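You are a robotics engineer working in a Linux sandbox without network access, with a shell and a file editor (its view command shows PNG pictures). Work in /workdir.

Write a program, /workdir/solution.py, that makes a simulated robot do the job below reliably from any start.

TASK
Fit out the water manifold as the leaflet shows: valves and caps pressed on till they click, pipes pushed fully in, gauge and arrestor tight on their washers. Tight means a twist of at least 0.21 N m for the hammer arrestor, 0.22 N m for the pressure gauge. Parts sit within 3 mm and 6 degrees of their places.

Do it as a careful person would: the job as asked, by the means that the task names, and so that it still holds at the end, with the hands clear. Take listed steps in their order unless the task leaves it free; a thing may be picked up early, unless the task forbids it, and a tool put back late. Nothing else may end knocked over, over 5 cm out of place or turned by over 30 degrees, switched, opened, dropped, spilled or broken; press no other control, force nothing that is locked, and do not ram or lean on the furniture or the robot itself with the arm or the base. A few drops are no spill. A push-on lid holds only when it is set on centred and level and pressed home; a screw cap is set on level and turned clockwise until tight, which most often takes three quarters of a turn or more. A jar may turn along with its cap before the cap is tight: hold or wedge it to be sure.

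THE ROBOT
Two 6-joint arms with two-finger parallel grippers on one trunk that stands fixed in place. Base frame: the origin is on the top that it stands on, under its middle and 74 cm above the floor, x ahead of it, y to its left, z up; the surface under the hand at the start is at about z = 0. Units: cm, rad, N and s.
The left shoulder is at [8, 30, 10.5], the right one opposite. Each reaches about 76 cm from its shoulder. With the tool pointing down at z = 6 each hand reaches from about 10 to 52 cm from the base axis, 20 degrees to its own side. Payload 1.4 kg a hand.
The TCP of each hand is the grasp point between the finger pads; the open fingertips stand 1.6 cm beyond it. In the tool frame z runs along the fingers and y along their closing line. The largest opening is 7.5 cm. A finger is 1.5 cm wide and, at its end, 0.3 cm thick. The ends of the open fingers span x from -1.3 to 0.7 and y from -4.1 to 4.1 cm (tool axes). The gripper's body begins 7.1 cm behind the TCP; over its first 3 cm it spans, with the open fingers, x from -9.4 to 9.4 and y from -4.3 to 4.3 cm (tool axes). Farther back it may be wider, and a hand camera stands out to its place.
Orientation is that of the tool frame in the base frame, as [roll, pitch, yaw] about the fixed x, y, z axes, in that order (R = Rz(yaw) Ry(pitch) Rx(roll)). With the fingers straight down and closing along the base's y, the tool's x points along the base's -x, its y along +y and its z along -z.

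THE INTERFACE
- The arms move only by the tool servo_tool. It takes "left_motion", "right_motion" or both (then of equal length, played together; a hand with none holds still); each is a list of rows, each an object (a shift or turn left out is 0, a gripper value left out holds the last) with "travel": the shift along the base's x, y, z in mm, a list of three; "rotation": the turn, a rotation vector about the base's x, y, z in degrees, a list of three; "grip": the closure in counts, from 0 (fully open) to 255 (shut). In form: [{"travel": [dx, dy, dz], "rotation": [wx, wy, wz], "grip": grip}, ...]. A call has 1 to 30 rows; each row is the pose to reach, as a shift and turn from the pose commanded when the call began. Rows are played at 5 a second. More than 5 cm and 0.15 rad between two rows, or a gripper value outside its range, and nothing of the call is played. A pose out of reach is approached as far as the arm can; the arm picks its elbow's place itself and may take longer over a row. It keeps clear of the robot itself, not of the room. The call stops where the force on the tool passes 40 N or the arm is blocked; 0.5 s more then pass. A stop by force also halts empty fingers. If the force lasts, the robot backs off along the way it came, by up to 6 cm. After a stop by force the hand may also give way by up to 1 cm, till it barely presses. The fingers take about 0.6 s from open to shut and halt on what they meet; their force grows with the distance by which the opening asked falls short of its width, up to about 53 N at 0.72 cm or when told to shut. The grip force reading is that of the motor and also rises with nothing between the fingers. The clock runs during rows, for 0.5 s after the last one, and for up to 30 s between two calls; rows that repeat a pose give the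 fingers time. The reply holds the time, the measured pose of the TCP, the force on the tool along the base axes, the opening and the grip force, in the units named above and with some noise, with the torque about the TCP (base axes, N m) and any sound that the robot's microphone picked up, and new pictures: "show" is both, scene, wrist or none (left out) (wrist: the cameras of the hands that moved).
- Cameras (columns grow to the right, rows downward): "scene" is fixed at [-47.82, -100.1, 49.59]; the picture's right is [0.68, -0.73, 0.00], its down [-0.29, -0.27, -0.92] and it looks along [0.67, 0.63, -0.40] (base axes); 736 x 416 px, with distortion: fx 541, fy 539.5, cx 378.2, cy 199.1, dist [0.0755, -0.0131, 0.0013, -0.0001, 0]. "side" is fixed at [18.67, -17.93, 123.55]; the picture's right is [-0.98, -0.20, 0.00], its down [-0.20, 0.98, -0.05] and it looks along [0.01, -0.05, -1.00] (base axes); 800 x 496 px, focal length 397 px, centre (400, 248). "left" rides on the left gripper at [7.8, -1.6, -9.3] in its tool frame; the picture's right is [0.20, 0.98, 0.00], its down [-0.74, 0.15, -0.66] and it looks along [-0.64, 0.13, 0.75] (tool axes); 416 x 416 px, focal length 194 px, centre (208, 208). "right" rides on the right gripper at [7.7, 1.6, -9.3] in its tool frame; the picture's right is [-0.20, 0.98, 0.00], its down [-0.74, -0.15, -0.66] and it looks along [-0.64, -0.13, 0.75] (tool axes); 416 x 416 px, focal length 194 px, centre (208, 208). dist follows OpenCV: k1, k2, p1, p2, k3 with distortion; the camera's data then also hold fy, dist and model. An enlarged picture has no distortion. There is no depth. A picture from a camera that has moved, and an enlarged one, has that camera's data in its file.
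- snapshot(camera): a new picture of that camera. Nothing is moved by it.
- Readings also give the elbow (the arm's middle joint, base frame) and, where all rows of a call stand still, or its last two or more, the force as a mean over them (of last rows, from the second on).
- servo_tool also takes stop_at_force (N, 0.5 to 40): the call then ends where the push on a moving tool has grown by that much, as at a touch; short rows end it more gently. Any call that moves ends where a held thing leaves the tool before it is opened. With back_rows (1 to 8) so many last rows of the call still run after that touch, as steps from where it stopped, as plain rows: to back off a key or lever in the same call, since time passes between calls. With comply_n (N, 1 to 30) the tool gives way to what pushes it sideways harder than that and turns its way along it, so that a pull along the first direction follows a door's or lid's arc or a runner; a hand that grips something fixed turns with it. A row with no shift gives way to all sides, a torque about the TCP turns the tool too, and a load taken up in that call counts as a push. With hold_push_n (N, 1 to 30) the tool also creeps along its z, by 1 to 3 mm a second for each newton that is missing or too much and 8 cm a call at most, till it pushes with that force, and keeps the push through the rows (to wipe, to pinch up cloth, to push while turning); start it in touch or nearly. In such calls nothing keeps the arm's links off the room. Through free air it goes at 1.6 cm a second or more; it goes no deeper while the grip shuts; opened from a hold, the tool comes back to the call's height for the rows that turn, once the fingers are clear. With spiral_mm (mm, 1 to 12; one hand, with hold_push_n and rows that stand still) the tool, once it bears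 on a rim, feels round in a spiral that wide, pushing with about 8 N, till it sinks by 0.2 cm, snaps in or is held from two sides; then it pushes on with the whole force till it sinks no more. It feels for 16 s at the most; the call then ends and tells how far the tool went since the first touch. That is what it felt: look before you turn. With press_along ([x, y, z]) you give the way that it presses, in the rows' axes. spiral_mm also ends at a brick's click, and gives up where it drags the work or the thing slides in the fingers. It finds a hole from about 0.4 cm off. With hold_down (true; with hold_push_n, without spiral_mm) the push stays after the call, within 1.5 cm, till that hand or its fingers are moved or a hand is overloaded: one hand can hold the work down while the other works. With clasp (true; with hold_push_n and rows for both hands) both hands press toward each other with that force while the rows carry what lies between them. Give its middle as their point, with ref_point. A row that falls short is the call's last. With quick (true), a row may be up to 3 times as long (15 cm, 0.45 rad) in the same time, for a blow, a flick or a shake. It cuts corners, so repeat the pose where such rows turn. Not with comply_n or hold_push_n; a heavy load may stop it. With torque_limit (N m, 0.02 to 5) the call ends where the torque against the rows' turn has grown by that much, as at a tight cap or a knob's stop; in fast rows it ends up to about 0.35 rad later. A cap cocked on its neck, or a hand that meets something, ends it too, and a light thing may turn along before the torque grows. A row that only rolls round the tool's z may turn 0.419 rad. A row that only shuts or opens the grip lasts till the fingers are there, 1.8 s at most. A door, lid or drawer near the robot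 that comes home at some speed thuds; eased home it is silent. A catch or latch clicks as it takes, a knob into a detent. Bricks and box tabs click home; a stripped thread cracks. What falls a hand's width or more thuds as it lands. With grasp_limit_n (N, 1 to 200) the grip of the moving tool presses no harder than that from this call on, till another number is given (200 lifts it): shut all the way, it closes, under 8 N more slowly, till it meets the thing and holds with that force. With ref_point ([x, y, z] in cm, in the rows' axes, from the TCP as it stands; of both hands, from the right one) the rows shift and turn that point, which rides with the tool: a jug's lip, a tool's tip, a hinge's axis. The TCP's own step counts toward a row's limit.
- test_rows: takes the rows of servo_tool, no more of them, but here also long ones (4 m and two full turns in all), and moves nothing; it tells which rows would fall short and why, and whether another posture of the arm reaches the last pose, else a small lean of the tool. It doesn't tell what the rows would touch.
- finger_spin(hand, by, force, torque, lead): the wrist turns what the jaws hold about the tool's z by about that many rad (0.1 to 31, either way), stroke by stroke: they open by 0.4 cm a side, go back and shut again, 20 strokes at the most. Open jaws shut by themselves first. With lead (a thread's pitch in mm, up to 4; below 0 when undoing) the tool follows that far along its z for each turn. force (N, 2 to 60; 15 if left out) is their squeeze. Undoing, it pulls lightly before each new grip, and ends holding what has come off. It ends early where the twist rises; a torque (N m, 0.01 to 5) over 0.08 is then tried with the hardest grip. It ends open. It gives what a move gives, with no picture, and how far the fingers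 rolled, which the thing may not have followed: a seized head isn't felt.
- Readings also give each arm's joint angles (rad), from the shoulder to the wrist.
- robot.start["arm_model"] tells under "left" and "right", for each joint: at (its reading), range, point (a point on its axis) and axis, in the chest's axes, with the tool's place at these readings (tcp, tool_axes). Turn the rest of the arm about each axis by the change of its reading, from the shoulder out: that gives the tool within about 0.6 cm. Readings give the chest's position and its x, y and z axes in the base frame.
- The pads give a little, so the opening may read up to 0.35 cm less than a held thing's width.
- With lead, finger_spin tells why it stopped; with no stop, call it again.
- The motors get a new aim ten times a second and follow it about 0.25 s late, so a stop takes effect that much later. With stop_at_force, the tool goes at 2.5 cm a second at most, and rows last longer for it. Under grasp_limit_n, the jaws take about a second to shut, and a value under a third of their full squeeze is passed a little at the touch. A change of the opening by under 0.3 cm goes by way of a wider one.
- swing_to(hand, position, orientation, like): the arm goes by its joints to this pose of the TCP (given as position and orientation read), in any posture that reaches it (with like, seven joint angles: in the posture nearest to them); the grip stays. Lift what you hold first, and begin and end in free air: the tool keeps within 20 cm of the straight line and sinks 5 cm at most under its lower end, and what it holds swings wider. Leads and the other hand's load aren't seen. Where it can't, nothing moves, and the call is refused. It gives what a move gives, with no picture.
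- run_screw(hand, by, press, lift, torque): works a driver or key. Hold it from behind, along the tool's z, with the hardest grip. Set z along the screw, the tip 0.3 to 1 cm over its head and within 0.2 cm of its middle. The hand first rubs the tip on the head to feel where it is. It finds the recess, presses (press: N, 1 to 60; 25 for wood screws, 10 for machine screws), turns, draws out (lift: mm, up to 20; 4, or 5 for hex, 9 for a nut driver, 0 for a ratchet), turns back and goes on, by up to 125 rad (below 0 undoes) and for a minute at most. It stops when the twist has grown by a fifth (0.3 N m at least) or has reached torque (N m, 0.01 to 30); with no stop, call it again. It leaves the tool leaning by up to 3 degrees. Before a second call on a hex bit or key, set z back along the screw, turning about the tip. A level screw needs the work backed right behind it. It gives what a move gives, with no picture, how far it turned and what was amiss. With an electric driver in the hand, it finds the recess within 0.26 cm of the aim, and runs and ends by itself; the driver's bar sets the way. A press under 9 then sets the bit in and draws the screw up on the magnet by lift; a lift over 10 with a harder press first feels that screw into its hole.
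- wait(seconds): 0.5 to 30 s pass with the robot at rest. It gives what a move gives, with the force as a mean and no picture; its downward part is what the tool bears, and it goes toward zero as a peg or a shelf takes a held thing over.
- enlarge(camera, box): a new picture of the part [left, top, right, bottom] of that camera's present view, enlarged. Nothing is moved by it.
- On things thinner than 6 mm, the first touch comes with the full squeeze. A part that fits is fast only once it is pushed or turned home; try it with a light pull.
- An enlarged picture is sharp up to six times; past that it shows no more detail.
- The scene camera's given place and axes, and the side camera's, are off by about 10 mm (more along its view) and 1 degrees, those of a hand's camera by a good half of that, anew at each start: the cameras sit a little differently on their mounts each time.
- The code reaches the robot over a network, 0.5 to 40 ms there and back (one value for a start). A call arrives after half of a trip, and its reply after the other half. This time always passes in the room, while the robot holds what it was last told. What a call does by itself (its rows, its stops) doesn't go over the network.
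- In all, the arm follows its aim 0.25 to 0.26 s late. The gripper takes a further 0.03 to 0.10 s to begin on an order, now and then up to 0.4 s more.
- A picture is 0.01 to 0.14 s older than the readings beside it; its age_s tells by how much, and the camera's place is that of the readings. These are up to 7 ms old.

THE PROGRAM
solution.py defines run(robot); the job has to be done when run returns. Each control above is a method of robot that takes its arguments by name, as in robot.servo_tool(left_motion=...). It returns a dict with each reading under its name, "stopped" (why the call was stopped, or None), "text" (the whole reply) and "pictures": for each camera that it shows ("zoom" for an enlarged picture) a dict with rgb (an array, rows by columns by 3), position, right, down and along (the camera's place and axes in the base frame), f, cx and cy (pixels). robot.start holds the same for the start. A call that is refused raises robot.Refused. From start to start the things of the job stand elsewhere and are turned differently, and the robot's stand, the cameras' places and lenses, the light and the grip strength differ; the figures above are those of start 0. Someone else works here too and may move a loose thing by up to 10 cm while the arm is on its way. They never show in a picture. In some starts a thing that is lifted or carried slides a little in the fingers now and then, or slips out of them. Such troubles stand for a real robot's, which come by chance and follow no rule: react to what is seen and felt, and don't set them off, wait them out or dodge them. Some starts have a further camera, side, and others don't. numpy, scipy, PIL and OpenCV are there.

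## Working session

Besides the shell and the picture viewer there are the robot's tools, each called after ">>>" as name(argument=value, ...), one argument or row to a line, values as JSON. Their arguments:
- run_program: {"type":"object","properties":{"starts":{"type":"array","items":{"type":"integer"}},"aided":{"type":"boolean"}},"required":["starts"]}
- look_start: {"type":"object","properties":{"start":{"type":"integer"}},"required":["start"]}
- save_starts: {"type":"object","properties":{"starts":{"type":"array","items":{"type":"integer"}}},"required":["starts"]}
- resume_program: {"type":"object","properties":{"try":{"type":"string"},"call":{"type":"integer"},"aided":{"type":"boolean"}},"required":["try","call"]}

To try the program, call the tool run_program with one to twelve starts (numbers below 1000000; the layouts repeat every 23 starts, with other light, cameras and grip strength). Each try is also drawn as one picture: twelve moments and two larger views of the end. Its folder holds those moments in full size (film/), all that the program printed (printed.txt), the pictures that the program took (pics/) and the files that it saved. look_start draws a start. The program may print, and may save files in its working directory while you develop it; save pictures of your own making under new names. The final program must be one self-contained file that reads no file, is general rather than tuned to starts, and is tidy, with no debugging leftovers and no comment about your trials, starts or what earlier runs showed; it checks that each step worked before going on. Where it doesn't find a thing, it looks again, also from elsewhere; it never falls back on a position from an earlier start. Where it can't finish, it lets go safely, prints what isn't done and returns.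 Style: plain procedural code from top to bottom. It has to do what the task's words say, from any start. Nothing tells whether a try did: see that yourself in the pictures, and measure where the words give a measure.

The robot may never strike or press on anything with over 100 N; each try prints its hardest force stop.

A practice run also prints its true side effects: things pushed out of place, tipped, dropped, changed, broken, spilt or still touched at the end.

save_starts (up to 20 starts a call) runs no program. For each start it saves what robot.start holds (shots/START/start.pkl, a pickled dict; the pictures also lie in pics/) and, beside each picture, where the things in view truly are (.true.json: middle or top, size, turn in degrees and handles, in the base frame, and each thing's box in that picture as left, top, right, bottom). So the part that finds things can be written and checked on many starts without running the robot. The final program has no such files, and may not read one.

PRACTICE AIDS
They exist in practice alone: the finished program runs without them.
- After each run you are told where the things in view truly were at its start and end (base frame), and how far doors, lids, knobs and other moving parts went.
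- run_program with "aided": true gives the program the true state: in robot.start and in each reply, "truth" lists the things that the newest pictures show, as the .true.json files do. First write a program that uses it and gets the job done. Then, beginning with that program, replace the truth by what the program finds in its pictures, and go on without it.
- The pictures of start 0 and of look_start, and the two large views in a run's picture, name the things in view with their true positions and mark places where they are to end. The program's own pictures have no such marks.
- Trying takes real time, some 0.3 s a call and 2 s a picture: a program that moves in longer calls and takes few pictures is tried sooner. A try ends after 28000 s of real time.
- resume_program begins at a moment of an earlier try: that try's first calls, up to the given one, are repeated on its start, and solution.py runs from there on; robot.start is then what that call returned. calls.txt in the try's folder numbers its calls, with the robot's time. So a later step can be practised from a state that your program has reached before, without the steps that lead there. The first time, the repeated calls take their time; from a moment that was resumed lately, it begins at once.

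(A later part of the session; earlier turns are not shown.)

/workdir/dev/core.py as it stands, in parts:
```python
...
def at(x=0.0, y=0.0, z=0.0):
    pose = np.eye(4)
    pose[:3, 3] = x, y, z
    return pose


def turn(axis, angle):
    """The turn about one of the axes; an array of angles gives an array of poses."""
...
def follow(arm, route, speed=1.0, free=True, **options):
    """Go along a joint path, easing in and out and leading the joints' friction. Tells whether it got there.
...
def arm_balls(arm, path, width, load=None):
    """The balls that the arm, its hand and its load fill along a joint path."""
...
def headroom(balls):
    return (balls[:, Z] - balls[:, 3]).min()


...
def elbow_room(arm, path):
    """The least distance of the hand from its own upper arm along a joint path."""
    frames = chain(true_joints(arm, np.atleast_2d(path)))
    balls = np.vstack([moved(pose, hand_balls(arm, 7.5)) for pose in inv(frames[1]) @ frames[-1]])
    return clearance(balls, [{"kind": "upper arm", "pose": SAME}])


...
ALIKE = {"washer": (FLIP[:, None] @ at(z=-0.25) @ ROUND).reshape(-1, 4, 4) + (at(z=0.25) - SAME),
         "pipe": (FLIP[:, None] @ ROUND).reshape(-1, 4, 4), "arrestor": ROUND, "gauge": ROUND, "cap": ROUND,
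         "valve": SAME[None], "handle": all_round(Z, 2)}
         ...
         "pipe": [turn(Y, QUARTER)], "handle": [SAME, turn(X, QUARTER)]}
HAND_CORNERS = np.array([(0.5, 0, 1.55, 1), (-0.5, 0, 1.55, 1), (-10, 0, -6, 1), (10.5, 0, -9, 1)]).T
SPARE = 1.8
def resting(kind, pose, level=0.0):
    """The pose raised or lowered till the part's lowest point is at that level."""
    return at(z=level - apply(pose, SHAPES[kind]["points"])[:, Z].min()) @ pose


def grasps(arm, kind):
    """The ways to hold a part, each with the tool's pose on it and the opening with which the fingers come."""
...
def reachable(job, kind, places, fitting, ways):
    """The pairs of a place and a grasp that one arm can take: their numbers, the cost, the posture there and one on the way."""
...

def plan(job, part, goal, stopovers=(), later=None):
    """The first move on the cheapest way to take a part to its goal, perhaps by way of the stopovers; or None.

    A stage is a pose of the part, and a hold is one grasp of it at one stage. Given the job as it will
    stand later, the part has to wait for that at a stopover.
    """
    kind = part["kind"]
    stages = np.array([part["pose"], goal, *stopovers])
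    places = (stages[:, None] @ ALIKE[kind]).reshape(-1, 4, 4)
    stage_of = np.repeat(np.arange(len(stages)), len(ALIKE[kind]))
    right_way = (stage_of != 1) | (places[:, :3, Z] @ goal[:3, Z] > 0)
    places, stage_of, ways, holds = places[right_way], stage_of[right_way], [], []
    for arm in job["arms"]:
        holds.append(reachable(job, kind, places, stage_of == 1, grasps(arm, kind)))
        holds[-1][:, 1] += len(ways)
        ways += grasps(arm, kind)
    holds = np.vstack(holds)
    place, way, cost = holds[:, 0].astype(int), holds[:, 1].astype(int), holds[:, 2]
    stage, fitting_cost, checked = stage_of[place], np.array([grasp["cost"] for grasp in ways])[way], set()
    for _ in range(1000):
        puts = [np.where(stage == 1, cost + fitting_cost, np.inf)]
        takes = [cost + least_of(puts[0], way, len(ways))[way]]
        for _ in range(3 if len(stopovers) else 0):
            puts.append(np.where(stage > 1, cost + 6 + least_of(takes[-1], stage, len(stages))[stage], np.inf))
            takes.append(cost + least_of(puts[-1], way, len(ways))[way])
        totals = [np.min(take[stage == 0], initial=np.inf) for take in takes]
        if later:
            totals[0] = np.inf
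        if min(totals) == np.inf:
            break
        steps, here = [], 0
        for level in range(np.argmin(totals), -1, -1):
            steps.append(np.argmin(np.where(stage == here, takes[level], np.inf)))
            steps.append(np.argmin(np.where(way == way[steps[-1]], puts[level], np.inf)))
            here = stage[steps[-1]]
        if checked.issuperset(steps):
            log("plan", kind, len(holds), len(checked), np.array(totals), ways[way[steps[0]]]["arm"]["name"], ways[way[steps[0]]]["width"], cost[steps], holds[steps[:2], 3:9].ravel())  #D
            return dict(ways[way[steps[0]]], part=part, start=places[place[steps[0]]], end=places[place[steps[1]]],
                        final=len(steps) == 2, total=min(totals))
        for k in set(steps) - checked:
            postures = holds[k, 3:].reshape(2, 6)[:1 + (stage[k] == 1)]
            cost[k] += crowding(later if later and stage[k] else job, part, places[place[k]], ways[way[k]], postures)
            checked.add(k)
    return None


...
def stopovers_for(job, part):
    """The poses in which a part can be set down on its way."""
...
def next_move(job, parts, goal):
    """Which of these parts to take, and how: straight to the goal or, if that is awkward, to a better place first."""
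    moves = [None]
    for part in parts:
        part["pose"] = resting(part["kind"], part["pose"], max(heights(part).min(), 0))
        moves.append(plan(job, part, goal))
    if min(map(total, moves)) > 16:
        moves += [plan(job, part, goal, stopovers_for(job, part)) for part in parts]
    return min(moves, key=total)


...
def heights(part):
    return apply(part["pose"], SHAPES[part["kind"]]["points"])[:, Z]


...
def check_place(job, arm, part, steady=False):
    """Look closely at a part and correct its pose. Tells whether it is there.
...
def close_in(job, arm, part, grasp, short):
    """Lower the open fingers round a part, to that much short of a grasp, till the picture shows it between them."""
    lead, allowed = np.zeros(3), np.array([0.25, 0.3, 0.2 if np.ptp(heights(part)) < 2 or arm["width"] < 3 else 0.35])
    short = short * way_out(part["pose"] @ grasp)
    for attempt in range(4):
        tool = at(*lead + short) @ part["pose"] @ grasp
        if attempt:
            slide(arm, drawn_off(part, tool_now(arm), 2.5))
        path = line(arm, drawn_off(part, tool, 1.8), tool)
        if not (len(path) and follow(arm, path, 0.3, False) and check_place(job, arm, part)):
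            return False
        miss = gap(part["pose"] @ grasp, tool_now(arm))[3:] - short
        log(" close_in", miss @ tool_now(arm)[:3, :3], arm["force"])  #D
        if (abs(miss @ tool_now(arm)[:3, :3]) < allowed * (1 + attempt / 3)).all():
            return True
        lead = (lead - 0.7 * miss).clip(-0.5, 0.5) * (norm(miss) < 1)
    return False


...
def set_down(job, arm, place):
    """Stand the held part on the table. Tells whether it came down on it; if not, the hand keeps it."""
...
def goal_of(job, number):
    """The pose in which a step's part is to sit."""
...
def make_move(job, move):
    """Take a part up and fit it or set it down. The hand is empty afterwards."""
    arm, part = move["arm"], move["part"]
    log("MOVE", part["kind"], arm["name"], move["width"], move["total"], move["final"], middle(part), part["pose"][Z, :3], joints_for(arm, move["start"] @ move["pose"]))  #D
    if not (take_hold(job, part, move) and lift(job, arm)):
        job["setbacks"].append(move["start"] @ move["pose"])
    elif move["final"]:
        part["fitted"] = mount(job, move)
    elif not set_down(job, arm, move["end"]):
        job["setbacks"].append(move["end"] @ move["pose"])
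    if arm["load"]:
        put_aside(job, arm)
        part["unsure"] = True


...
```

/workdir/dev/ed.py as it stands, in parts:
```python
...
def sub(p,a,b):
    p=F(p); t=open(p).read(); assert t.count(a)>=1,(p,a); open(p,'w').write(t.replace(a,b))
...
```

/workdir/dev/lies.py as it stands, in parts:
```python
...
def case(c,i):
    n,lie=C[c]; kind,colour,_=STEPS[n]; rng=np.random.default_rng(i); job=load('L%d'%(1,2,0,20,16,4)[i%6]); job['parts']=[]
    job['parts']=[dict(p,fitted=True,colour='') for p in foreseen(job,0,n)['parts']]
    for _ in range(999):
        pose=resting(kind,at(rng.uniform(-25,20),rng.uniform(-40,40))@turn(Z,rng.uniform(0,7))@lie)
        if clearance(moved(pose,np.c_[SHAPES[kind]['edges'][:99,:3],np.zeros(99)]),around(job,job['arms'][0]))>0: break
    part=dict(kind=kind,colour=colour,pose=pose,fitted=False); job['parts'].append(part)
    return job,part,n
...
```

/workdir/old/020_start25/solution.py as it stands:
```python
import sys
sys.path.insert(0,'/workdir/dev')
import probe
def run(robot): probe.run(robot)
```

```bash
cd /workdir && cat src/40_arm.py src/50_look.py; cat dev/whole.py dev/main.py
```

```text
# ---------------------------------------------------------------- the arms' geometry

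LINKS = ((at(z=10.5), Z), (at(x=2), Y), (at(z=26.4), Y), (at(x=-6, z=24.5), Y), (at(z=7.4), X), (SAME, Z))
FLANGE_TO_TOOL = at(4.4, 0, 16.63)
LOWEST = np.array([-2.56, -1.515, 0.52, -1.515, -1.515, -2.04])
HIGHEST = np.array([2.56, 2.04, 3.03, 1.515, 1.515, 2.04])
WEIGHTS = ((1, 13.7, (0, 0, 13.2)), (2, 9.8, (-3, 0, 12.25)), (3, 4.4, (5, 0, 5)), (4, 3.9, (0, 0, 0)),
           (5, 5.9, (0.3, 0, 7)))
STIFFNESS = np.array([95, 95, 95, 10, 10, 10.0])
SAG = np.radians([0, 0.07, 0.12, 0.37, 0.6, 0])
PLAY = np.radians([0.14, 0.05, 0.02, 0.03, 0.03, 0.04])
# What an arm's calibration holds: its stand, the joints' offsets, sag and play, and the camera's seat.
TRIM_SPREAD = np.r_[0.01, 0.01, 0.1, 3, 3, 1, np.radians([0.01, 1.5, 1.5, 4, 4, 4]), SAG / 2 + 1e-6, PLAY / 2,
                    0.01, 0.01, 0.01, 0.1, 0.1, 0.1]


def chain(joints):
    """The frames of the six links and of the tool, on the arm's own foot."""
    frames = [SAME]
    for k, (link, axis) in enumerate(LINKS):
        frames.append(frames[-1] @ link @ turn(axis, joints[..., k]))
    return frames[1:] + [frames[-1] @ FLANGE_TO_TOOL]


def solve(tool):
    """The joint angles for tool poses given on the arm's own foot; NaN where out of reach."""
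    wrist = (tool @ inv(FLANGE_TO_TOOL))[..., :3, 3]
    swing = np.arctan2(wrist[..., Y], wrist[..., X])
    hand = turn(Z, -swing) @ tool
    pitch = np.arctan2(hand[..., 0, 2], hand[..., 2, 2]) % (2 * np.pi)
    out = np.hypot(wrist[..., X], wrist[..., Y]) - 2 - 7.4 * np.sin(pitch)
    high = wrist[..., Z] - 10.5 - 7.4 * np.cos(pitch)
    upper, fore = 26.4, np.hypot(24.5, 6)
    cosine = (out ** 2 + high ** 2 - upper ** 2 - fore ** 2) / (2 * upper * fore)
    bend = np.arccos(np.where(abs(cosine) < 1.01, cosine.clip(-1, 1), np.nan))
    shoulder = np.arctan2(out, high) - np.arctan2(fore * np.sin(bend), upper + fore * cosine)
    elbow = bend + np.arctan2(6, 24.5)
    return np.stack([swing, shoulder, elbow, pitch - shoulder - elbow, -np.arcsin(hand[..., 1, 2].clip(-1, 1)),
                     np.arctan2(hand[..., 1, 0], hand[..., 1, 1])], axis=-1)


def leeway(joints):
    """How far the joints are from their nearest limit; negative where they cannot be taken."""
    return np.nan_to_num(np.minimum(joints - LOWEST, HIGHEST - joints).min(-1), nan=-1.0)


def torques(frames, point, force):
    """The joint torques (N m) that a force at a point on the arm amounts to."""
    moments = np.cross(np.eye(3), force) / 100
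    return np.stack([((point - frame[..., :3, 3]) @ moments * frame[..., :3, axis]).sum(-1)
                     for frame, (_, axis) in zip(frames, LINKS)], axis=-1)


def own_weight(joints):
    frames = chain(joints)
    return sum(torques(frames, (frames[link] @ at(*middle))[..., :3, 3], -weight * UP) * (np.arange(6) <= link)
               for link, weight, middle in WEIGHTS)


def joint_error(trim, load, way=0.0):
    """By how much the true joint angles exceed their readings."""
    slack = np.radians(0.15) * np.tanh(load / 0.05) * (np.arange(6) == 4)
    return trim[6:12] + (SAG + trim[12:18]) * load + slack - (PLAY + trim[18:24]) * way


def true_tool(arm, trim, joints, load, way):
    tool = chain(joints + joint_error(trim, load, way))[-1]
    return nudge(arm["stand"], trim[:6]) @ tool @ nudge(SAME, trim[24:])


def footing(arm):
    """The frame in the world on which the calibrated joints build."""
    return nudge(arm["stand"], arm["trim"][:6])


def tool_at(arm, joints, way=0.0):
    """The tool's true pose in the world at these joint readings."""
    return true_tool(arm, arm["trim"], joints, own_weight(joints), way)


def tool_now(arm):
    return tool_at(arm, arm["joints"], arm["way"])


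def joints_for(arm, tool):
    """The joint readings at which the tool truly has this pose in the world."""
    trim = arm["trim"]
    joints = solve(inv(footing(arm)) @ tool @ inv(nudge(SAME, trim[24:])))
    return joints - joint_error(trim, own_weight(joints - trim[6:12]))


def true_joints(arm, joints):
    """The angles at which the joints really stand at these readings."""
    angles = solve(inv(arm["pedestal"]) @ tool_at(arm, joints))
    return np.where(np.isnan(angles), joints, angles)


def calibrate(arm):
    """Fit the arm's trim to all the places where its camera has seen the manifold."""
    joints, way, tools, pivots, roots = (np.array(column) for column in zip(*arm["fixes"]))
    load = own_weight(joints)
    spots = inv(tools) @ np.array([at(*pivot) for pivot in pivots])

    def misfit(trim):
        return np.einsum("nij,nj->ni", roots, gap(tools @ spots, true_tool(arm, trim, joints, load, way) @ spots))

    trim = arm["trim"]
    for softness in (30, 6, 3):
        now = misfit(trim)
        weight = np.repeat(1 / (1 + (now ** 2).sum(1) / softness ** 2), 6) ** 0.5
        rates = np.array([(misfit(trim + 1e-5 * e) - now).ravel() / 1e-5 for e in np.eye(len(trim))])
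        trim = trim - np.linalg.solve(rates * weight @ rates.T + np.diag(TRIM_SPREAD ** -2),
                                      rates * weight @ now.ravel() + trim / TRIM_SPREAD ** 2)
    arm["trim"] = trim
    # The readings are true in the posture that the arm began in, which tells where its foot really stands.
    shift = (tool_at(arm, arm["first"]) - footing(arm) @ chain(arm["first"])[-1])[:2, 3]
    arm["pedestal"] = at(*shift, -footing(arm)[Z, 3]) @ footing(arm)
    log("calibrate", arm["name"], len(joints), np.sort(norm(misfit(trim), axis=1))[[0, len(joints) // 2, -1]])  #D


# ---------------------------------------------------------------- moving an arm

def new_arm(robot, name):
    side = 1 if name == "left" else -1
    arm = {"robot": robot, "name": name, "side": side, "foot": at(6, 30 * side), "stand": at(6, 30 * side),
           "trim": np.zeros(len(TRIM_SPREAD)), "fixes": [], "way": np.zeros(6), "load": None, "heard": "",
           "table": None, "grasps": {}, "lag": np.repeat([0.005, 0.009], [2, 4]), "doubt": doubts(0.003, 0.004)}
    take_reading(arm, robot.start)
    arm.update(aim=arm["joints"], first=arm["joints"], pedestal=arm["stand"])
    picture = robot.start["pictures"][name]
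    camera = at(*picture["position"])
    camera[:3, :3] = Rotation.from_matrix(np.c_[picture["right"], picture["down"], picture["along"]]).as_matrix()
    arm["camera"] = inv(arm["foot"] @ chain(arm["joints"])[-1]) @ camera
    arm["lens"] = {"f": picture["f"], "centre": np.array([picture["cx"], picture["cy"]]), "size": len(picture["rgb"])}
    return arm


def take_reading(arm, reply):
    name = arm["name"]
    tool = at(*reply[name + "_position"])
    tool[:3, :3] = Rotation.from_euler("xyz", reply[name + "_orientation"]).as_matrix()
    arm["joints"] = solve(inv(arm["foot"]) @ tool)
    arm["width"] = reply[name + "_width"]
    arm["force"] = np.array(reply.get(name + "_mean force", reply[name + "_wrist_force"]))
    arm["twist"] = reply[name + "_ft_torque"][Z]
    arm["heard"] += reply.get("text", "").lower()
    arm["reply"] = reply  #D


def in_reach(arm, path):
    """Ask the robot whether it would take these postures; it keeps a margin of its own from its body."""
    hub = np.r_[path[0][0], tucked(arm, 0)[1:5], path[0][5]]
    way_in = [*np.linspace(arm["aim"], hub, 6)[1:], *np.linspace(hub, path[0], 5)[1:-1]]
    try:
        text = arm["robot"].test_rows(**rows_for(arm, [*way_in, *path]))["text"]
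    except arm["robot"].Refused:
        return False
    short = re.search(r"fall short: row (\d+, )*(\d+)", text)
    return not short or int(short[2]) <= len(way_in) or "other arm" in text


def row_count(path):
    """How many rows each step of a joint path needs at full speed.

    A nearly straight elbow has to move slowly, or the hand strays from its readings.
    """
    path = np.asarray(path)
    tools = chain(path)[-1]
    steps = gap(tools[:-1], tools[1:])
    return np.maximum.reduce([norm(steps[:, :3], axis=1) / 0.14, norm(steps[:, 3:], axis=1) / 4.6,
                              abs(np.diff(path, axis=0)).max(1) / 0.25, abs(np.diff(18 / (path[:, 2] - 0.1)))])


def rows_for(arm, path):
    """The rows that take the tool from its commanded pose along a joint path."""
    tools = chain(np.array([arm["aim"], *path]))[-1]
    return {arm["name"] + "_motion": [{"rotation": np.degrees(step[:3]).tolist(), "travel": (10 * step[3:]).tolist()}
                                      for step in gap(tools[0], tools[1:])]}


def play(arm, path, **options):
    """Command one row for each set of joint angles. Tells whether all of them were played."""
    path = np.array([arm["aim"], *np.clip(path, LOWEST - 0.015, HIGHEST + 0.015)])
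    path = [row for a, b, count in zip(path, path[1:], row_count(path))
            for row in np.linspace(a, b, int(count * 0.97) + 2)[1:]]
    for first in range(0, len(path), 30):
        try:
            reply = arm["robot"].servo_tool(**rows_for(arm, path[first:first + 30]), **options)
        except arm["robot"].Refused:
            log("ERROR refused")  #D
            return False
        take_reading(arm, reply)
        short = re.search(r"out of reach.*?row (\d+)", reply["text"])
        arm["aim"] = arm["joints"] if reply["stopped"] else path[first:first + (int(short[1]) if short else 30)][-1]
        if reply["stopped"] or short:
            arm["doubt"] = doubts(0.05, 0.001)
            return False
    return True


def trail(arm, joints):
    """How far friction keeps each joint behind its aim; the shoulder rubs the more, the more it bears."""
    return arm["lag"] * (1 + 0.18 * abs(own_weight(joints)) * (np.arange(6) == 1))


def doubts(aim, lag):
    """The covariance of the commanded pose and the six lags, from their spreads as angles."""
    return np.diag(np.repeat([aim, 30 * aim, lag, lag], 3) ** 2)


def learn_friction(arm, way):
    """Kalman step on the commanded pose and the joints' friction, from where they came to rest going that way."""
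    def corrected(error):
        return solve(at(*error[3:6]) @ chain(aim)[-1] @ nudge(SAME, np.r_[error[:3], 0, 0, 0]))

    aim, doubt = arm["aim"], arm["doubt"]
    surprise = arm["joints"] + trail(arm, aim) * way - aim
    rates = np.vstack([[(corrected(1e-5 * e) - aim) / 1e-5 for e in np.eye(6)],
                       -np.diag(trail(arm, aim) / arm["lag"] * way)])
    scatter = rates.T @ doubt @ rates + np.diag(np.where(way == 0, 0.012, 0.003) ** 2)
    oddness = surprise @ inv(scatter) @ surprise / 20
    gain = doubt @ rates @ inv(scatter) / max(oddness, 1)
    if leeway(corrected(gain @ surprise)) > -1:
        arm["aim"] = corrected(gain @ surprise)
        arm["lag"] = np.clip(arm["lag"] + (gain @ surprise)[6:], 0.001, 0.03)
        arm["doubt"] = doubt - gain @ rates.T @ doubt + doubts(0.0002 + 0.005 * np.clip(oddness - 1, 0, 2), 0.0004)


def follow(arm, route, speed=1.0, free=True, **options):
    """Go along a joint path, easing in and out and leading the joints' friction. Tells whether it got there.

    A move that ends free of any touch also teaches how much friction there is.
    """
    route = np.array([arm["joints"], *route])
    if np.isnan(route).any():
        return False
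    fine = np.vstack([np.linspace(a, b, 8, endpoint=False) for a, b in zip(route, route[1:])] + [route[-1]])
    marks = np.r_[0, np.cumsum(row_count(fine) + 1e-6)]
    count = int(marks[-1] / speed) + 4
    pace = np.minimum(np.minimum(np.arange(1, count + 1) / 2, np.arange(count, 0, -1) / 3.5 - 0.15), 1)
    path = np.array([np.interp(np.cumsum(pace) / pace.sum() * marks[-1], marks, joint) for joint in fine.T]).T
    ways = [np.clip((arm["aim"] - arm["joints"]) / trail(arm, arm["joints"]), -1, 1)]
    for step in np.diff([route[0], *path], axis=0):
        ways.append(np.clip(ways[-1] + step / 0.002, -1, 1))
    last_stretch = path[-1] - [route[0], *path][-min(count + 1, 7)]
    path = path + trail(arm, path) * ways[1:]
    if not play(arm, [*path, path[-1]], **options):
        return False
    way = np.sign(last_stretch) * (last_stretch * ways[-1] > 0.015)
    arm["way"] = np.where(way == 0, arm["way"], way)
    log("  follow", len(path), "miss", (1000 * (arm["joints"] - route[-1])).round(), "way", way, "lag", (1000 * arm["lag"]).round(), arm["force"], arm["twist"])  #D
    if free:
        learn_friction(arm, way)
    return True


def eased(arm, tool, most=0.5):
    """The joints for a pose, with the tool leant outward about its tip as far as the wrist needs."""
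    outward = tool[:3, 3] - arm["stand"][:3, 3]
    hinge = at(*tool[:3, 3]) @ turn(Z, np.arctan2(outward[Y], outward[X]))
    choices = joints_for(arm, hinge @ turn(Y, -np.arange(0, most, 0.01)) @ inv(hinge) @ tool)
    return choices[np.argmax(leeway(choices).clip(max=0.02).round(2))]


def line(arm, start, end):
    """The joint path that takes the tool straight from one pose toward another, as far as it can."""
    step = gap(start, end)
    shares = np.linspace(0, 1, int(norm(step[3:]) / 1.5 + 10 * norm(step[:3])) + 2)[1:]
    path = np.array([eased(arm, nudge(start, share * step)) for share in shares])
    return path[np.cumprod(leeway(path) > -0.05) > 0].clip(LOWEST, HIGHEST)


def slide(arm, tool, speed=0.4, free=True):
    path = line(arm, tool_now(arm), tool)
    return len(path) > 0 and follow(arm, path, speed, free)


def set_jaws(arm, width, force=200):
    """Open the jaws to a width, or shut them (width 0) with at most that force."""
    rows = [{"grip": int(np.clip(round(255 * (1 - width / 7.5)), 0, 255))}] * 3
    take_reading(arm, arm["robot"].servo_tool(**{arm["name"] + "_motion": rows}, grasp_limit_n=force))


def regain(arm):
    """Where a call was cut short, the pose that the motors aim at is unsure; a free move up shows it."""
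    if arm["doubt"][0, 0] > 0.02 ** 2:
        slide(arm, at(z=3) @ tool_now(arm))


def run_up(arm, start, end, spot):
    """A posture near the start from which every joint has to move to the end, so that none sticks."""
    goal = joints_for(arm, end)
    step = np.nan_to_num(eased(arm, start) - goal)
    choices = goal + np.where(abs(step) > 0.03, step, list(itertools.product((-0.028, 0.028), repeat=6)))
    cramped = 30 * (0.01 - leeway(choices)).clip(0) + [max(1 - elbow_room(arm, joints), 0) for joints in choices]
    return choices[np.argmin(norm((tool_at(arm, choices) - start) @ np.r_[spot, 1], axis=1) + cramped)]


def press(arm, tool, point, force):
    """Aim the soft joints so far beyond a near pose that the tool, held there, pushes on a point with a force."""
    joints = eased(arm, tool)
    if leeway(joints) < -0.05:
        return False
    own = inv(footing(arm))
    strain = torques(chain(joints + arm["trim"][6:12]), apply(own, point), own[:3, :3] @ force) / STIFFNESS
    onward = np.nan_to_num(joints_for(arm, at(*unit(force)) @ tool) - joints)
    aim = joints + strain + trail(arm, joints) * np.clip(onward / 0.01, -1, 1)
    return play(arm, [*np.linspace(arm["aim"], aim, 5)[1:], aim])


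def relax(arm):
    """Take the strain off the joints."""
    play(arm, [*np.linspace(arm["aim"], arm["joints"], 4)[1:], arm["joints"]])


# ---------------------------------------------------------------- looking through a hand's camera

MANIFOLD = {"kind": "manifold", "pose": SAME}


def photograph(arm, point=None, span=0.0):
    """A view from the hand's camera; given a point, enlarged to show that span around it."""
    tool, lens = tool_now(arm), arm["lens"]
    eye = tool @ arm["camera"]
    if point is None:
        picture = arm["robot"].snapshot(camera=arm["name"])["pictures"][arm["name"]]
    else:
        local = apply(inv(eye), point)
        half = int(np.clip(span / 2 * lens["f"] / max(local[Z], 1), 36, lens["size"] / 2))
        left, top = np.clip(pixels(lens, local) - half, 0, lens["size"] - 2 * half).astype(int).tolist()
        box = [left, top, left + 2 * half, top + 2 * half]
        picture = arm["robot"].enlarge(camera=arm["name"], box=box)["pictures"]["zoom"]
    view = {"rgb": np.asarray(picture["rgb"]), "f": picture["f"], "eye": eye, "camera": arm["camera"],
            "centre": np.array([picture["cx"], picture["cy"]]) - 0.5,
            "joints": arm["joints"], "way": arm["way"], "width": arm["width"], "table": arm["table"]}
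    keep(view, arm, picture)  #D
    return view


def tool_in(view):
    return view["eye"] @ inv(view["camera"])


def hand_in(view):
    """The pieces of the hand that hide things from its own camera."""
    tool, half = tool_in(view), view["width"] / 2
    return [{"kind": "finger+", "pose": tool @ at(y=half)}, {"kind": "finger-", "pose": tool @ at(y=-half)},
            {"kind": "palm", "pose": tool}]


def find_fingers(arm):
    """Measure where the camera sits on the hand from the outlines of the fingers."""
    sights = []
    for width in (1.5, 4.0, 7.0):
        set_jaws(arm, width)
        view = dict(photograph(arm, tool_now(arm)[:3, 3], 16), eye=arm["camera"])
        one, other, _ = hand_in(view)
        sights += [(view, one["kind"], one["pose"], [other]), (view, other["kind"], other["pose"], [one])]
    fits = [fit(sights, at(x, y), [0.015] * 3 + [0.5] * 3, (16, 10, 6, 4), most=100)
            for x, y in itertools.product((-0.6, 0, 0.6), repeat=2)]
    rough = best_of(fits)[0]
    hand, score, _ = fit(sights, at(*rough[:3, 3]), [0.015] * 3 + [0.5] * 3, (8, 5, 3, 3))
    log("fingers", score, gap(SAME, hand))  #D
    arm["camera"] = inv(hand) @ arm["camera"]
    return score > 0.4


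def take_fix(arm, view, parts, free=True):
    """Correct the view's place by the manifold that it shows and, if the arm is free, its calibration too."""
    screens = hand_in(view) + parts
    points = outline(view, "manifold", SAME, screens, 400)[0]
    if len(points) < 120:
        return False
    pivot, sights = points.mean(0), [(view, "manifold", SAME, screens)]
    for part in parts:
        if part["fitted"] and part["kind"] == "valve" and norm(middle(part) - view["eye"][:3, 3]) < 22:
            sights.append((view, "valve", part["pose"], [MANIFOLD] + [each for each in screens if each is not part]))
    pose, score, information = fit(sights, SAME, np.repeat([0.008, 0.25], 3), (12, 8, 5, 3, 3), pivot, 700)
    log("  fix", view["id"], len(points), round(score, 2), gap(at(*pivot), pose @ at(*pivot)) * ([57.3] * 3 + [1] * 3))  #D
    mark("fit%04dm" % view["id"], (view["eye"], "manifold", pose))  #D
    if score < 0.28:
        return False
    view["eye"] = inv(pose) @ view["eye"]
    if free:
        scatter = inv(information + 1e-3 * np.eye(6)) + np.diag(np.repeat([0.002, 0.05], 3) ** 2)
        arm["fixes"].append((view["joints"], view["way"], tool_in(view), pivot, np.linalg.cholesky(inv(scatter)).T))
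        calibrate(arm)
    return True


import sys
sys.path.insert(0,'/workdir/dev')
import main
def run(robot): main.whole(robot)
import os; os.environ['OPENBLAS_NUM_THREADS']='1'
import core,devlog,pickle,glob,shutil,time
from core import *
def final(robot):
    P=[]
    for cam,box in (('side',None),('scene',None)):
        try: P.append(robot.snapshot(camera=cam)['pictures'][cam])
        except Exception: pass
    job=devlog.unmark(sorted(glob.glob('marks/*_job.pkl'))[-1])[0]; a=job['arms'][0]; B=a['foot']@inv(nudge(a['stand'],a['trim'][:6]))
    for cam,p in zip(('side','scene')[-len(P):],list(P)):
        for y in (-12,12):
            d=apply(B,(-2,y,8))-p['position']; z=d@p['along']; u,v=p['cx']+p['f']*(d@p['right'])/z,p['cy']+p['f']*(d@p['down'])/z; h=15*p['f']/z
            try: P.append(robot.enlarge(camera=cam,box=[int(u-h),int(v-h),int(u+h),int(v+h)])['pictures']['zoom'])
            except Exception: pass
    pickle.dump(P,open('out.pkl','wb'))
def whole(robot):
    shutil.copy('/workdir/dev/core.py','core_used.py')
    robot=devlog.Spy(robot); core.run(robot); log("END",time.process_time()); final(robot)
def part(robot,path,last=18):
    robot=devlog.Spy(robot); job,n=devlog.unmark(sorted(glob.glob('/workdir/runs/'+path))[-1],robot)
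    while n<last and do_step(job,n): n+=1
    travel(job, job["arms"][0], tucked(job["arms"][0], -1.2)); log('END',n); final(robot)
def some(robot,steps):
    shutil.copy('/workdir/dev/core.py','core_used.py'); robot=devlog.Spy(robot)
    job = new_job(robot)
    assert get_bearings(job); sweep(job, [step[:2] for step in STEPS]); bad=[]
    for n in steps:
        if len(bad)<2 and not do_step(job,n): bad.append(n); log('FAILED',n)
    travel(job, job["arms"][0], tucked(job["arms"][0], -1.2)); log('END',bad,time.process_time()); print(bad); final(robot)
def dry(job,first=0,last=18):
    out=[]
    for n,(kind,colour,y) in enumerate(STEPS[:last]):
        goal=at(y=y)@FITS[kind][0]
        for v in job['parts']:
            if v['fitted'] and v['kind']=='valve' and abs(v['pose'][1,3]-y)<1: goal=v['pose']@FITS[kind][0]
        L=loose(job,kind,colour); s=''; t=time.process_time()
        if not L: out.append('%d:MISSING'%n); job['parts'].append(dict(kind=kind,colour=colour,pose=goal,fitted=True,spread=ON_A_TOP)); continue
        part=L[0]
        for k in range(7 if n>=first else 0):
            m=choose_move(job,n,True)
            if m is None: s+='NONE'; break
            c=all(m['part'] is not p for p in L) and m
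            if c: c['part']['pose']=c['end']; s+='[%s%.0f]'%(c['part']['kind'][0].upper(),c['total']); continue
            part=m['part']; part['pose']=m['end']; s+=m['arm']['name'][0]+('%.0f'%m['total'] if k==0 else '')
            if m['final']: break
        part.update(pose=goal,fitted=True)
        if n>=first: out.append('%d:%s'%(n,s)+('(%.0fs)'%(time.process_time()-t) if time.process_time()-t>8 else '')); log('DRY',out[-1])
    return ' '.join(out)
def plans(robot):
    shutil.copy('/workdir/dev/core.py','core_used.py'); robot=devlog.Spy(robot); job=new_job(robot)
    assert get_bearings(job); sweep(job,[step[:2] for step in STEPS]); travel(job,job['arms'][0],parked(job['arms'][0]))
    mark('job',(job,0)); log('END',dry(job))
```

```bash
cd /workdir && cat dev/ed.py dev/build.py dev/devlog.py; cat > /tmp/t1.py <<'E'
import sys; sys.path.insert(0,'/workdir/dev')
from lies import *
for c in ('gf','cu','hs','hu'):
    job,part,n=case(c,1); kind=part['kind']; arm=job['arms'][0]
    G=grasps(arm,kind)
    print(c,len(G))
    from collections import defaultdict
    D=defaultdict(list)
    for g in G:
        if g['spare']==SPARE: D[(g['width'],g['depth'],tuple((g['pose']@at(z=g['depth']))[:3,3].round(2)))].append(int(round(np.degrees(np.arctan2(g['pose'][2,0],-g['pose'][2,2])))))
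    for k,v in D.items(): print('  ',k,v)
    for arm in job['arms']:
        pl=part['pose']@ALIKE[kind]
        H=reachable(job,kind,pl,np.zeros(len(pl),bool),grasps(arm,kind))
        print('  ',arm['name'],len(H),sorted({(G[int(w)]['width'],G[int(w)]['depth'],int(round(np.degrees(np.arctan2(G[int(w)]['pose'][2,0],-G[int(w)]['pose'][2,2]))))) for w in H[:,1]}))
E
timeout 200 python /tmp/t1.py
```

```text
import glob
def F(p): return glob.glob('/workdir/src/%s*.py'%p)[0] if '/' not in str(p) else p
def sub(p,a,b):
    p=F(p); t=open(p).read(); assert t.count(a)>=1,(p,a); open(p,'w').write(t.replace(a,b))
def put(p,new):
    "replace (or append) the top-level functions given in new"
    import re
    p=F(p); t=open(p).read()
    for f in re.split(r'\n\n\n(?=def )',new.strip('\n')):
        name=re.match(r'def (\w+)',f).group(1); m=re.search(r'^def %s\(.*?\n\n\n'%name,t,re.S|re.M)
        t=t[:m.start()]+f+'\n\n\n'+t[m.end():] if m else t+f+'\n\n\n'
    open(p,'w').write(t)
def cut(p,*names):
    import re
    p=F(p); t=open(p).read()
    for name in names:
        m=re.search(r'^def %s\(.*?\n\n\n'%name,t,re.S|re.M); t=t[:m.start()]+t[m.end():]
    open(p,'w').write(t)
import glob,sys
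t=''.join(open(f).read() for f in sorted(glob.glob('/workdir/src/[0-9]*.py'))).rstrip()+'\n'
open('/workdir/dev/core.py','w').write(t)
if 'final' in sys.argv:
    open('/workdir/solution.py','w').write(''.join(l for l in t.splitlines(True) if not l.rstrip().endswith('#D')))
import faulthandler,pickle,os,time,numpy as np,cv2
np.set_printoptions(precision=2,suppress=True,linewidth=200)
cv2.setNumThreads(1)
S={'f':None,'n':0,'t':0.0,'calls':0,'on':False}
def log(*a):
    if S['on']:
        if S['f'] is None: S['f']=open('log.txt','w')
        print('%4d %6.1f'%(S['calls'],S['t']),*[round(float(x),3) if isinstance(x,(float,np.floating)) else x for x in a],file=S['f'],flush=True)
    elif S.get('echo'): print(*a)
def keep(view,arm,picture):
    view['id']=S['n']; S['n']+=1
    if S['on']:
        os.makedirs('views',exist_ok=True)
        pickle.dump(dict(view,arm=arm['name'],call=S['calls'],raw={k:v for k,v in picture.items() if k!='rgb'},truth=S.get('truth')),open('views/%04d.pkl'%view['id'],'wb'))
def mark(name,obj):
    if S['on']:
        os.makedirs('marks',exist_ok=True)
        class P(pickle.Pickler):
            def persistent_id(s,o): return 'robot' if isinstance(o,Spy) else 'grasps' if type(o) is dict and 'washer' in o else None
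        P(open('marks/%04d_%s.pkl'%(S['calls'],name),'wb')).dump((obj,S['n']))
def unmark(path,robot=None):
    class U(pickle.Unpickler):
        def persistent_load(s,i): return robot if i=='robot' else {}
    obj,S['n']=U(open(path,'rb')).load(); S['calls']=int(os.path.basename(path)[:4]); return obj
SKIP=('left_','right_','chest','time_s','right joints','left joints','stops so far')
class Spy:
    def __init__(s,robot): s.r=robot; s.start=robot.start; s.Refused=robot.Refused; S['on']=True; s.t0=time.time(); s.dog=open('stall.txt','w'); faulthandler.dump_traceback_later(S.get('stall',900),exit=True,file=s.dog)
    def __getattr__(s,k):
        def f(**kw):
            assert time.time()-s.t0<S.get('limit',4500),'dev time limit'
            faulthandler.dump_traceback_later(S.get('stall',900),exit=True,file=s.dog)
            r=getattr(s.r,k)(**kw); S['calls']+=1; S['t']=r.get('time_s',S['t'])
            if r.get('pictures'): S['truth']=r.get('truth')
            t=[l for l in r.get('text','').split('\n') if l and not l.startswith(SKIP) and '.png' not in l]
            if t and k not in('snapshot','enlarge','test_rows'): log('   >>',k,' | '.join(t)[:400])
            return r
        return f
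gf 72
   (5.16, 0.2, (np.float64(0.0), np.float64(0.0), np.float64(3.27))) [180, -170, -160, -150, -140, -130, -120, -110, -100, -90, -80, -70, -60, -50, -40, -30, -20, -10, 0, 10, 20, 30, 40, 50, 60, 70, 80, 90, 100, 110, 120, 130, 140, 150, 160, 170]
   (5.16, 0.7, (np.float64(0.0), np.float64(0.0), np.float64(3.27))) [180, -170, -160, -150, -140, -130, -120, -110, -100, -90, -80, -70, -60, -50, -40, -30, -20, -10, 0, 10, 20, 30, 40, 50, 60, 70, 80, 90, 100, 110, 120, 130, 140, 150, 160, 170]
   right 97 [(5.16, 0.7, -170), (5.16, 0.7, -160), (5.16, 0.7, -150), (5.16, 0.7, 140), (5.16, 0.7, 150), (5.16, 0.7, 160), (5.16, 0.7, 170), (5.16, 0.7, 180)]
   left 116 [(5.16, 0.7, -170), (5.16, 0.7, -160), (5.16, 0.7, -150), (5.16, 0.7, 140), (5.16, 0.7, 150), (5.16, 0.7, 160), (5.16, 0.7, 170), (5.16, 0.7, 180)]
cu 108
   (2.52, 0.3, (np.float64(0.0), np.float64(0.0), np.float64(1.7))) [180, -170, -160, -150, -140, -130, -120, -110, -100, -90, -80, -70, -60, -50, -40, -30, -20, -10, 0, 10, 20, 30, 40, 50, 60, 70, 80, 90, 100, 110, 120, 130, 140, 150, 160, 170]
   (2.52, 0.6, (np.float64(0.0), np.float64(0.0), np.float64(1.5))) [180, -170, -160, -150, -140, -130, -120, -110, -100, -90, -80, -70, -60, -50, -40, -30, -20, -10, 0, 10, 20, 30, 40, 50, 60, 70, 80, 90, 100, 110, 120, 130, 140, 150, 160, 170]
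   (2.52, 0.9, (np.float64(0.0), np.float64(0.0), np.float64(2.3))) [180, -170, -160, -150, -140, -130, -120, -110, -100, -90, -80, -70, -60, -50, -40, -30, -20, -10, 0, 10, 20, 30, 40, 50, 60, 70, 80, 90, 100, 110, 120, 130, 140, 150, 160, 170]
   right 103 [(2.52, 0.6, -170), (2.52, 0.6, -160), (2.52, 0.6, -150), (2.52, 0.6, -140), (2.52, 0.6, 140), (2.52, 0.6, 150), (2.52, 0.6, 160), (2.52, 0.6, 170), (2.52, 0.6, 180)]
   left 124 [(2.52, 0.6, -170), (2.52, 0.6, -160), (2.52, 0.6, -150), (2.52, 0.6, -140), (2.52, 0.6, 140), (2.52, 0.6, 150), (2.52, 0.6, 160), (2.52, 0.6, 170), (2.52, 0.6, 180)]
hs 432
   (1.6, 0.8, (np.float64(0.0), np.float64(0.0), np.float64(1.05))) [180, -175, -170, -165, -160, -155, -150, -145, -140, -135, -130, -125, -120, -115, -110, -105, -100, -95, -90, -85, -80, -75, -70, -65, -60, -55, -50, -45, -40, -35, -30, -25, -20, -15, -10, -5, 0, 5, 10, 15, 20, 25, 30, 35, 40, 45, 50, 55, 60, 65, 70, 75, 80, 85, 90, 95, 100, 105, 110, 115, 120, 125, 130, 135, 140, 145, 150, 155, 160, 165, 170, 175]
   (4.0, 0.8, (np.float64(0.0), np.float64(0.0), np.float64(1.05))) [180, -175, -170, -165, -160, -155, -150, -145, -140, -135, -130, -125, -120, -115, -110, -105, -100, -95, -90, -85, -80, -75, -70, -65, -60, -55, -50, -45, -40, -35, -30, -25, -20, -15, -10, -5, 0, 5, 10, 15, 20, 25, 30, 35, 40, 45, 50, 55, 60, 65, 70, 75, 80, 85, 90, 95, 100, 105, 110, 115, 120, 125, 130, 135, 140, 145, 150, 155, 160, 165, 170, 175]
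   (1.6, 0.9, (np.float64(1.2), np.float64(0.0), np.float64(1.05))) [180, -175, -170, -165, -160, -155, -150, -145, -140, -135, -130, -125, -120, -115, -110, -105, -100, -95, -90, -85, -80, -75, -70, -65, -60, -55, -50, -45, -40, -35, -30, -25, -20, -15, -10, -5, 0, 5, 10, 15, 20, 25, 30, 35, 40, 45, 50, 55, 60, 65, 70, 75, 80, 85, 90, 95, 100, 105, 110, 115, 120, 125, 130, 135, 140, 145, 150, 155, 160, 165, 170, 175]
   right 60 [(4.0, 0.8, -135), (4.0, 0.8, -130), (4.0, 0.8, -120), (4.0, 0.8, -115), (4.0, 0.8, -110), (4.0, 0.8, -105), (4.0, 0.8, -100), (4.0, 0.8, -95), (4.0, 0.8, -90), (4.0, 0.8, -85), (4.0, 0.8, -80), (4.0, 0.8, -75), (4.0, 0.8, -70), (4.0, 0.8, -65), (4.0, 0.8, -60), (4.0, 0.8, 45), (4.0, 0.8, 50), (4.0, 0.8, 60), (4.0, 0.8, 65), (4.0, 0.8, 70), (4.0, 0.8, 75), (4.0, 0.8, 80), (4.0, 0.8, 85), (4.0, 0.8, 90), (4.0, 0.8, 95), (4.0, 0.8, 100), (4.0, 0.8, 105), (4.0, 0.8, 110), (4.0, 0.8, 115), (4.0, 0.8, 120)]
   left 24 [(4.0, 0.8, -135), (4.0, 0.8, -130), (4.0, 0.8, -120), (4.0, 0.8, -115), (4.0, 0.8, -110), (4.0, 0.8, -105), (4.0, 0.8, -100), (4.0, 0.8, -95), (4.0, 0.8, -90), (4.0, 0.8, -85), (4.0, 0.8, -80), (4.0, 0.8, -75)]
hu 432
   (1.6, 0.8, (np.float64(0.0), np.float64(0.0), np.float64(1.05))) [180, -175, -170, -165, -160, -155, -150, -145, -140, -135, -130, -125, -120, -115, -110, -105, -100, -95, -90, -85, -80, -75, -70, -65, -60, -55, -50, -45, -40, -35, -30, -25, -20, -15, -10, -5, 0, 5, 10, 15, 20, 25, 30, 35, 40, 45, 50, 55, 60, 65, 70, 75, 80, 85, 90, 95, 100, 105, 110, 115, 120, 125, 130, 135, 140, 145, 150, 155, 160, 165, 170, 175]
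   (4.0, 0.8, (np.float64(0.0), np.float64(0.0), np.float64(1.05))) [180, -175, -170, -165, -160, -155, -150, -145, -140, -135, -130, -125, -120, -115, -110, -105, -100, -95, -90, -85, -80, -75, -70, -65, -60, -55, -50, -45, -40, -35, -30, -25, -20, -15, -10, -5, 0, 5, 10, 15, 20, 25, 30, 35, 40, 45, 50, 55, 60, 65, 70, 75, 80, 85, 90, 95, 100, 105, 110, 115, 120, 125, 130, 135, 140, 145, 150, 155, 160, 165, 170, 175]
   (1.6, 0.9, (np.float64(1.2), np.float64(0.0), np.float64(1.05))) [180, -175, -170, -165, -160, -155, -150, -145, -140, -135, -130, -125, -120, -115, -110, -105, -100, -95, -90, -85, -80, -75, -70, -65, -60, -55, -50, -45, -40, -35, -30, -25, -20, -15, -10, -5, 0, 5, 10, 15, 20, 25, 30, 35, 40, 45, 50, 55, 60, 65, 70, 75, 80, 85, 90, 95, 100, 105, 110, 115, 120, 125, 130, 135, 140, 145, 150, 155, 160, 165, 170, 175]
   right 50 [(1.6, 0.8, -175), (1.6, 0.8, 170), (1.6, 0.8, 175), (1.6, 0.8, 180), (1.6, 0.9, -175), (1.6, 0.9, 135), (1.6, 0.9, 140), (1.6, 0.9, 145), (1.6, 0.9, 150), (1.6, 0.9, 155), (1.6, 0.9, 160), (1.6, 0.9, 165), (1.6, 0.9, 170), (1.6, 0.9, 175), (1.6, 0.9, 180), (4.0, 0.8, -175), (4.0, 0.8, -170), (4.0, 0.8, 170), (4.0, 0.8, 175), (4.0, 0.8, 180)]
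   left 88 [(1.6, 0.8, -175), (1.6, 0.8, -170), (1.6, 0.8, 170), (1.6, 0.8, 175), (1.6, 0.8, 180), (1.6, 0.9, -175), (1.6, 0.9, -170), (1.6, 0.9, -165), (1.6, 0.9, -160), (1.6, 0.9, -155), (1.6, 0.9, -150), (1.6, 0.9, -145), (1.6, 0.9, 135), (1.6, 0.9, 140), (1.6, 0.9, 145), (1.6, 0.9, 150), (1.6, 0.9, 155), (1.6, 0.9, 160), (1.6, 0.9, 165), (1.6, 0.9, 170), (1.6, 0.9, 175), (1.6, 0.9, 180), (4.0, 0.8, -175), (4.0, 0.8, -170), (4.0, 0.8, 170), (4.0, 0.8, 175), (4.0, 0.8, 180)]
```

```bash
cd /workdir && cat > /tmp/e1.py <<'E'
import sys; sys.path.insert(0,'/workdir/dev')
from ed import *
sub(65,'''HAND_CORNERS =''','''# The hand cannot lean enough to roll these over fully, so it may leave them tipped by this much, to settle.
TIPS = {"gauge": [turn(Y, 0.8)], "cap": [turn(Y, 0.45)], "handle": [turn(X, -0.36), turn(X, 0.36)]}
HAND_CORNERS =''')
sub(65,'def plan(job, part, goal, stopovers=(), later=None):','def plan(job, part, goal, stopovers=(), later=None, tips=()):')
sub(65,'''    stages = np.array([part["pose"], goal, *stopovers])
    places = (stages[:, None] @ ALIKE[kind]).reshape(-1, 4, 4)
    stage_of = np.repeat(np.arange(len(stages)), len(ALIKE[kind]))
    right_way = (stage_of != 1) | (places[:, :3, Z] @ goal[:3, Z] > 0)
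    places, stage_of, ways, holds = places[right_way], stage_of[right_way], [], []
''','''    stages, ways, holds = [part["pose"], goal, *stopovers], [], []
    poses = [(pose, k, False) for k, pose in enumerate(stages)]
    poses += [(resting(kind, pose @ tip), k, True) for pose, k, _ in poses[2:] for tip in tips]
    places, stage_of, tipped = map(np.array, zip(*[(pose @ alike, k, tip) for pose, k, tip in poses
                                                   for alike in ALIKE[kind] if k != 1 or alike[Z, Z] > 0]))
''')
sub(65,'''    stage, fitting_cost, checked = stage_of[place], np.array([grasp["cost"] for grasp in ways])[way], set()
''','''    stage, fitting_cost, checked = stage_of[place], np.array([grasp["cost"] for grasp in ways])[way], set()
    unsettled = np.where(tipped[place], np.inf, 0)
''')
sub(65,'takes = [cost + least_of','takes = [cost + unsettled + least_of')
sub(65,'takes.append(cost + least_of','takes.append(cost + unsettled + least_of')
sub(65,'''                        final=len(steps) == 2, total=min(totals))''','''                        rest=stages[stage[steps[1]]], final=len(steps) == 2, total=min(totals))''')
sub(65,'''    return min(moves, key=total)
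''','''    if min(map(total, moves)) > 60:
        moves += [plan(job, part, goal, stopovers_for(job, part), tips=TIPS[part["kind"]])
                  for part in parts if part["kind"] in TIPS and part["pose"][Z, Z] < 0.3]
    return min(moves, key=total)
''')
sub(90,'''    elif not set_down(job, arm, move["end"]):
        job["setbacks"].append(move["end"] @ move["pose"])
''','''    elif set_down(job, arm, move["end"]):
        part["pose"] = move["rest"]
    else:
        job["setbacks"].append(move["end"] @ move["pose"])
''')
sub(78,'follow(arm, path, 0.3, False) and check_place(job, arm, part)):','follow(arm, path, 0.3, False) and check_place(job, arm, part, True)):')
E
python /tmp/e1.py && python dev/build.py && (timeout 500 python dev/lies.py 6 gf cu & timeout 500 python dev/lies.py 6 hs hu; wait)
```

```text
gf 15 15 15 15 18 15 (6s)
cu 17 17 17 17 19 17 (13s)
hs NONE0[-24.  24.] NONE1[-1. 36.] NONE2[-14. -17.] NONE3[  1. -32.] NONE4[18.  0.] NONE5[11. 25.] (24s)
hu NONE0[-24.  25.] NONE1[-2. 36.] NONE2[-13. -16.] NONE3[  1. -32.] NONE4[17.  1.] NONE5[11. 25.] (7s)
```

```bash
cd /workdir && cat > /tmp/t1.py <<'E'
import sys; sys.path.insert(0,'/workdir/dev')
from lies import *
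job,part,n=case('hs',1); kind=part['kind']
print(part['pose'], heights(part).min())
oc=core.crowding; cnt=[0]
def cr(job,part,place,grasp,joints,slack=0.):
    r=oc(job,part,place,grasp,joints,slack); cnt[0]+=1
    if cnt[0]<25 or cnt[0]%60==0:
        b=arm_balls(grasp['arm'],joints,grasp['width']+grasp['spare'])
        print(cnt[0],place[:3,3],place[2,:3],grasp['width'],round(np.degrees(np.arctan2(grasp['pose'][2,0],-grasp['pose'][2,2]))),r,headroom(b),elbow_room(grasp['arm'],joints))
    return r
core.crowding=cr
m=plan(job,part,goal_of(job,n),stopovers_for(job,part),tips=TIPS[kind]); print(cnt,m and m['total'])
E
timeout 200 python /tmp/t1.py
```

```text
[[ 0.53 -0.    0.85 -1.97]
 [ 0.85  0.   -0.53 36.04]
 [ 0.    1.    0.    0.8 ]
 [ 0.    0.    0.    1.  ]] 0.0
1 [-15. -30.   0.] [0. 0. 1.] 1.6 -5 0.0 0.19792825636693148 2.0
2 [-1.97 36.04  0.8 ] [ 0. -1.  0.] 4.0 -60 inf -0.3394834879799561 2.0
3 [-15.   -30.     0.18] [ 0.   -0.35  0.94] 4.0 -60 0.0 0.12246391461732267 2.0
4 [ 0.   -9.3  11.05] [0. 0. 1.] 1.6 -5 1.5583070844315903 11.250088476141556 2.0
5 [-15.    21.     0.18] [0.   0.35 0.94] 4.0 60 inf -0.029496107070122596 2.0
6 [-15.  21.   0.] [0. 0. 1.] 1.6 0 0.0 0.24832301383683722 2.0
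7 [-1.97 36.04  0.8 ] [0. 1. 0.] 4.0 60 inf -0.21435358953649195 2.0
8 [ 0.   -9.3  11.05] [0. 0. 1.] 1.6 0 1.296174444317038 11.299865106702853 2.0
9 [-1.97 36.04  0.8 ] [ 0. -1.  0.] 4.0 -65 inf -0.2999535636655414 2.0
10 [ 0.   -9.3  11.05] [0. 0. 1.] 1.6 5 1.3459476188487676 11.227475163378571 2.0
11 [-15. -30.   0.] [0. 0. 1.] 1.6 5 0.0 0.1763306422441379 2.0
12 [-15.   -30.     0.18] [ 0.   -0.35  0.94] 4.0 -65 5.0 0.12086279205711273 2.0
13 [ 0.   -9.3  11.05] [0. 0. 1.] 1.6 0 1.2978955757293114 11.299243311662103 2.0
14 [-1.97 36.04  0.8 ] [0. 1. 0.] 4.0 50 inf -0.23472765509139312 2.0
15 [-15.    21.     0.18] [0.   0.35 0.94] 4.0 50 inf 0.028350712976907305 2.0
16 [-1.97 36.04  0.8 ] [0. 1. 0.] 4.0 45 inf -0.23484918803198948 2.0
17 [-15.    21.     0.18] [0.   0.35 0.94] 4.0 45 inf 0.06857540944363474 2.0
18 [ 0.   -9.3  11.05] [0. 0. 1.] 1.6 -10 1.7100088707748218 11.205372144203393 2.0
19 [-15.  21.   0.] [0. 0. 1.] 1.6 -10 0.0 0.15326652767314722 2.0
20 [-15.  21.   0.] [0. 0. 1.] 1.6 10 0.0 0.11058157936644566 2.0
21 [-1.97 36.04  0.8 ] [ 0. -1.  0.] 4.0 -60 inf -0.339669535872981 2.0
22 [ 0.   -9.3  11.05] [0. 0. 1.] 1.6 10 1.4358437502875976 11.161255454442779 2.0
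23 [-15.    21.     0.18] [ 0.   -0.35  0.94] 4.0 -60 1.9369919723637021 0.12380660696463389 2.0
24 [-15.    21.     0.18] [0.   0.35 0.94] 4.0 60 inf -0.029595501342262936 2.0
60 [-15.    21.     0.18] [-0.    0.35  0.94] 4.0 60 inf -0.029452414855706127 2.0
120 [-15.   -30.     0.18] [-0.    0.35  0.94] 4.0 60 5.0 -0.032035790386682 2.0
180 [-15.   21.    0.8] [0. 1. 0.] 4.0 45 inf -0.23912697875033193 1.9487344630897494
240 [-15.  -30.    0.8] [0. 1. 0.] 4.0 60 inf -0.21692063979270623 2.0
300 [-15.   30.    0.8] [ 0. -1.  0.] 4.0 -60 inf -0.3380048285967002 2.0
360 [-15.    21.     0.18] [-0.    0.35  0.94] 4.0 60 inf -0.029595501342266933 2.0
420 [-15.   -30.     0.18] [-0.    0.35  0.94] 4.0 60 5.0 -0.032214781143208165 2.0
480 [-15.   21.    0.8] [ 0. -1.  0.] 4.0 -65 inf -0.29805030920592335 2.0
540 [-15.    30.     0.18] [ 0.   -0.35  0.94] 4.0 -65 inf 0.12472954466339262 2.0
600 [ 4.  45.   0.8] [0. 1. 0.] 4.0 45 inf -0.24083296200664414 2.0
[626] None
```

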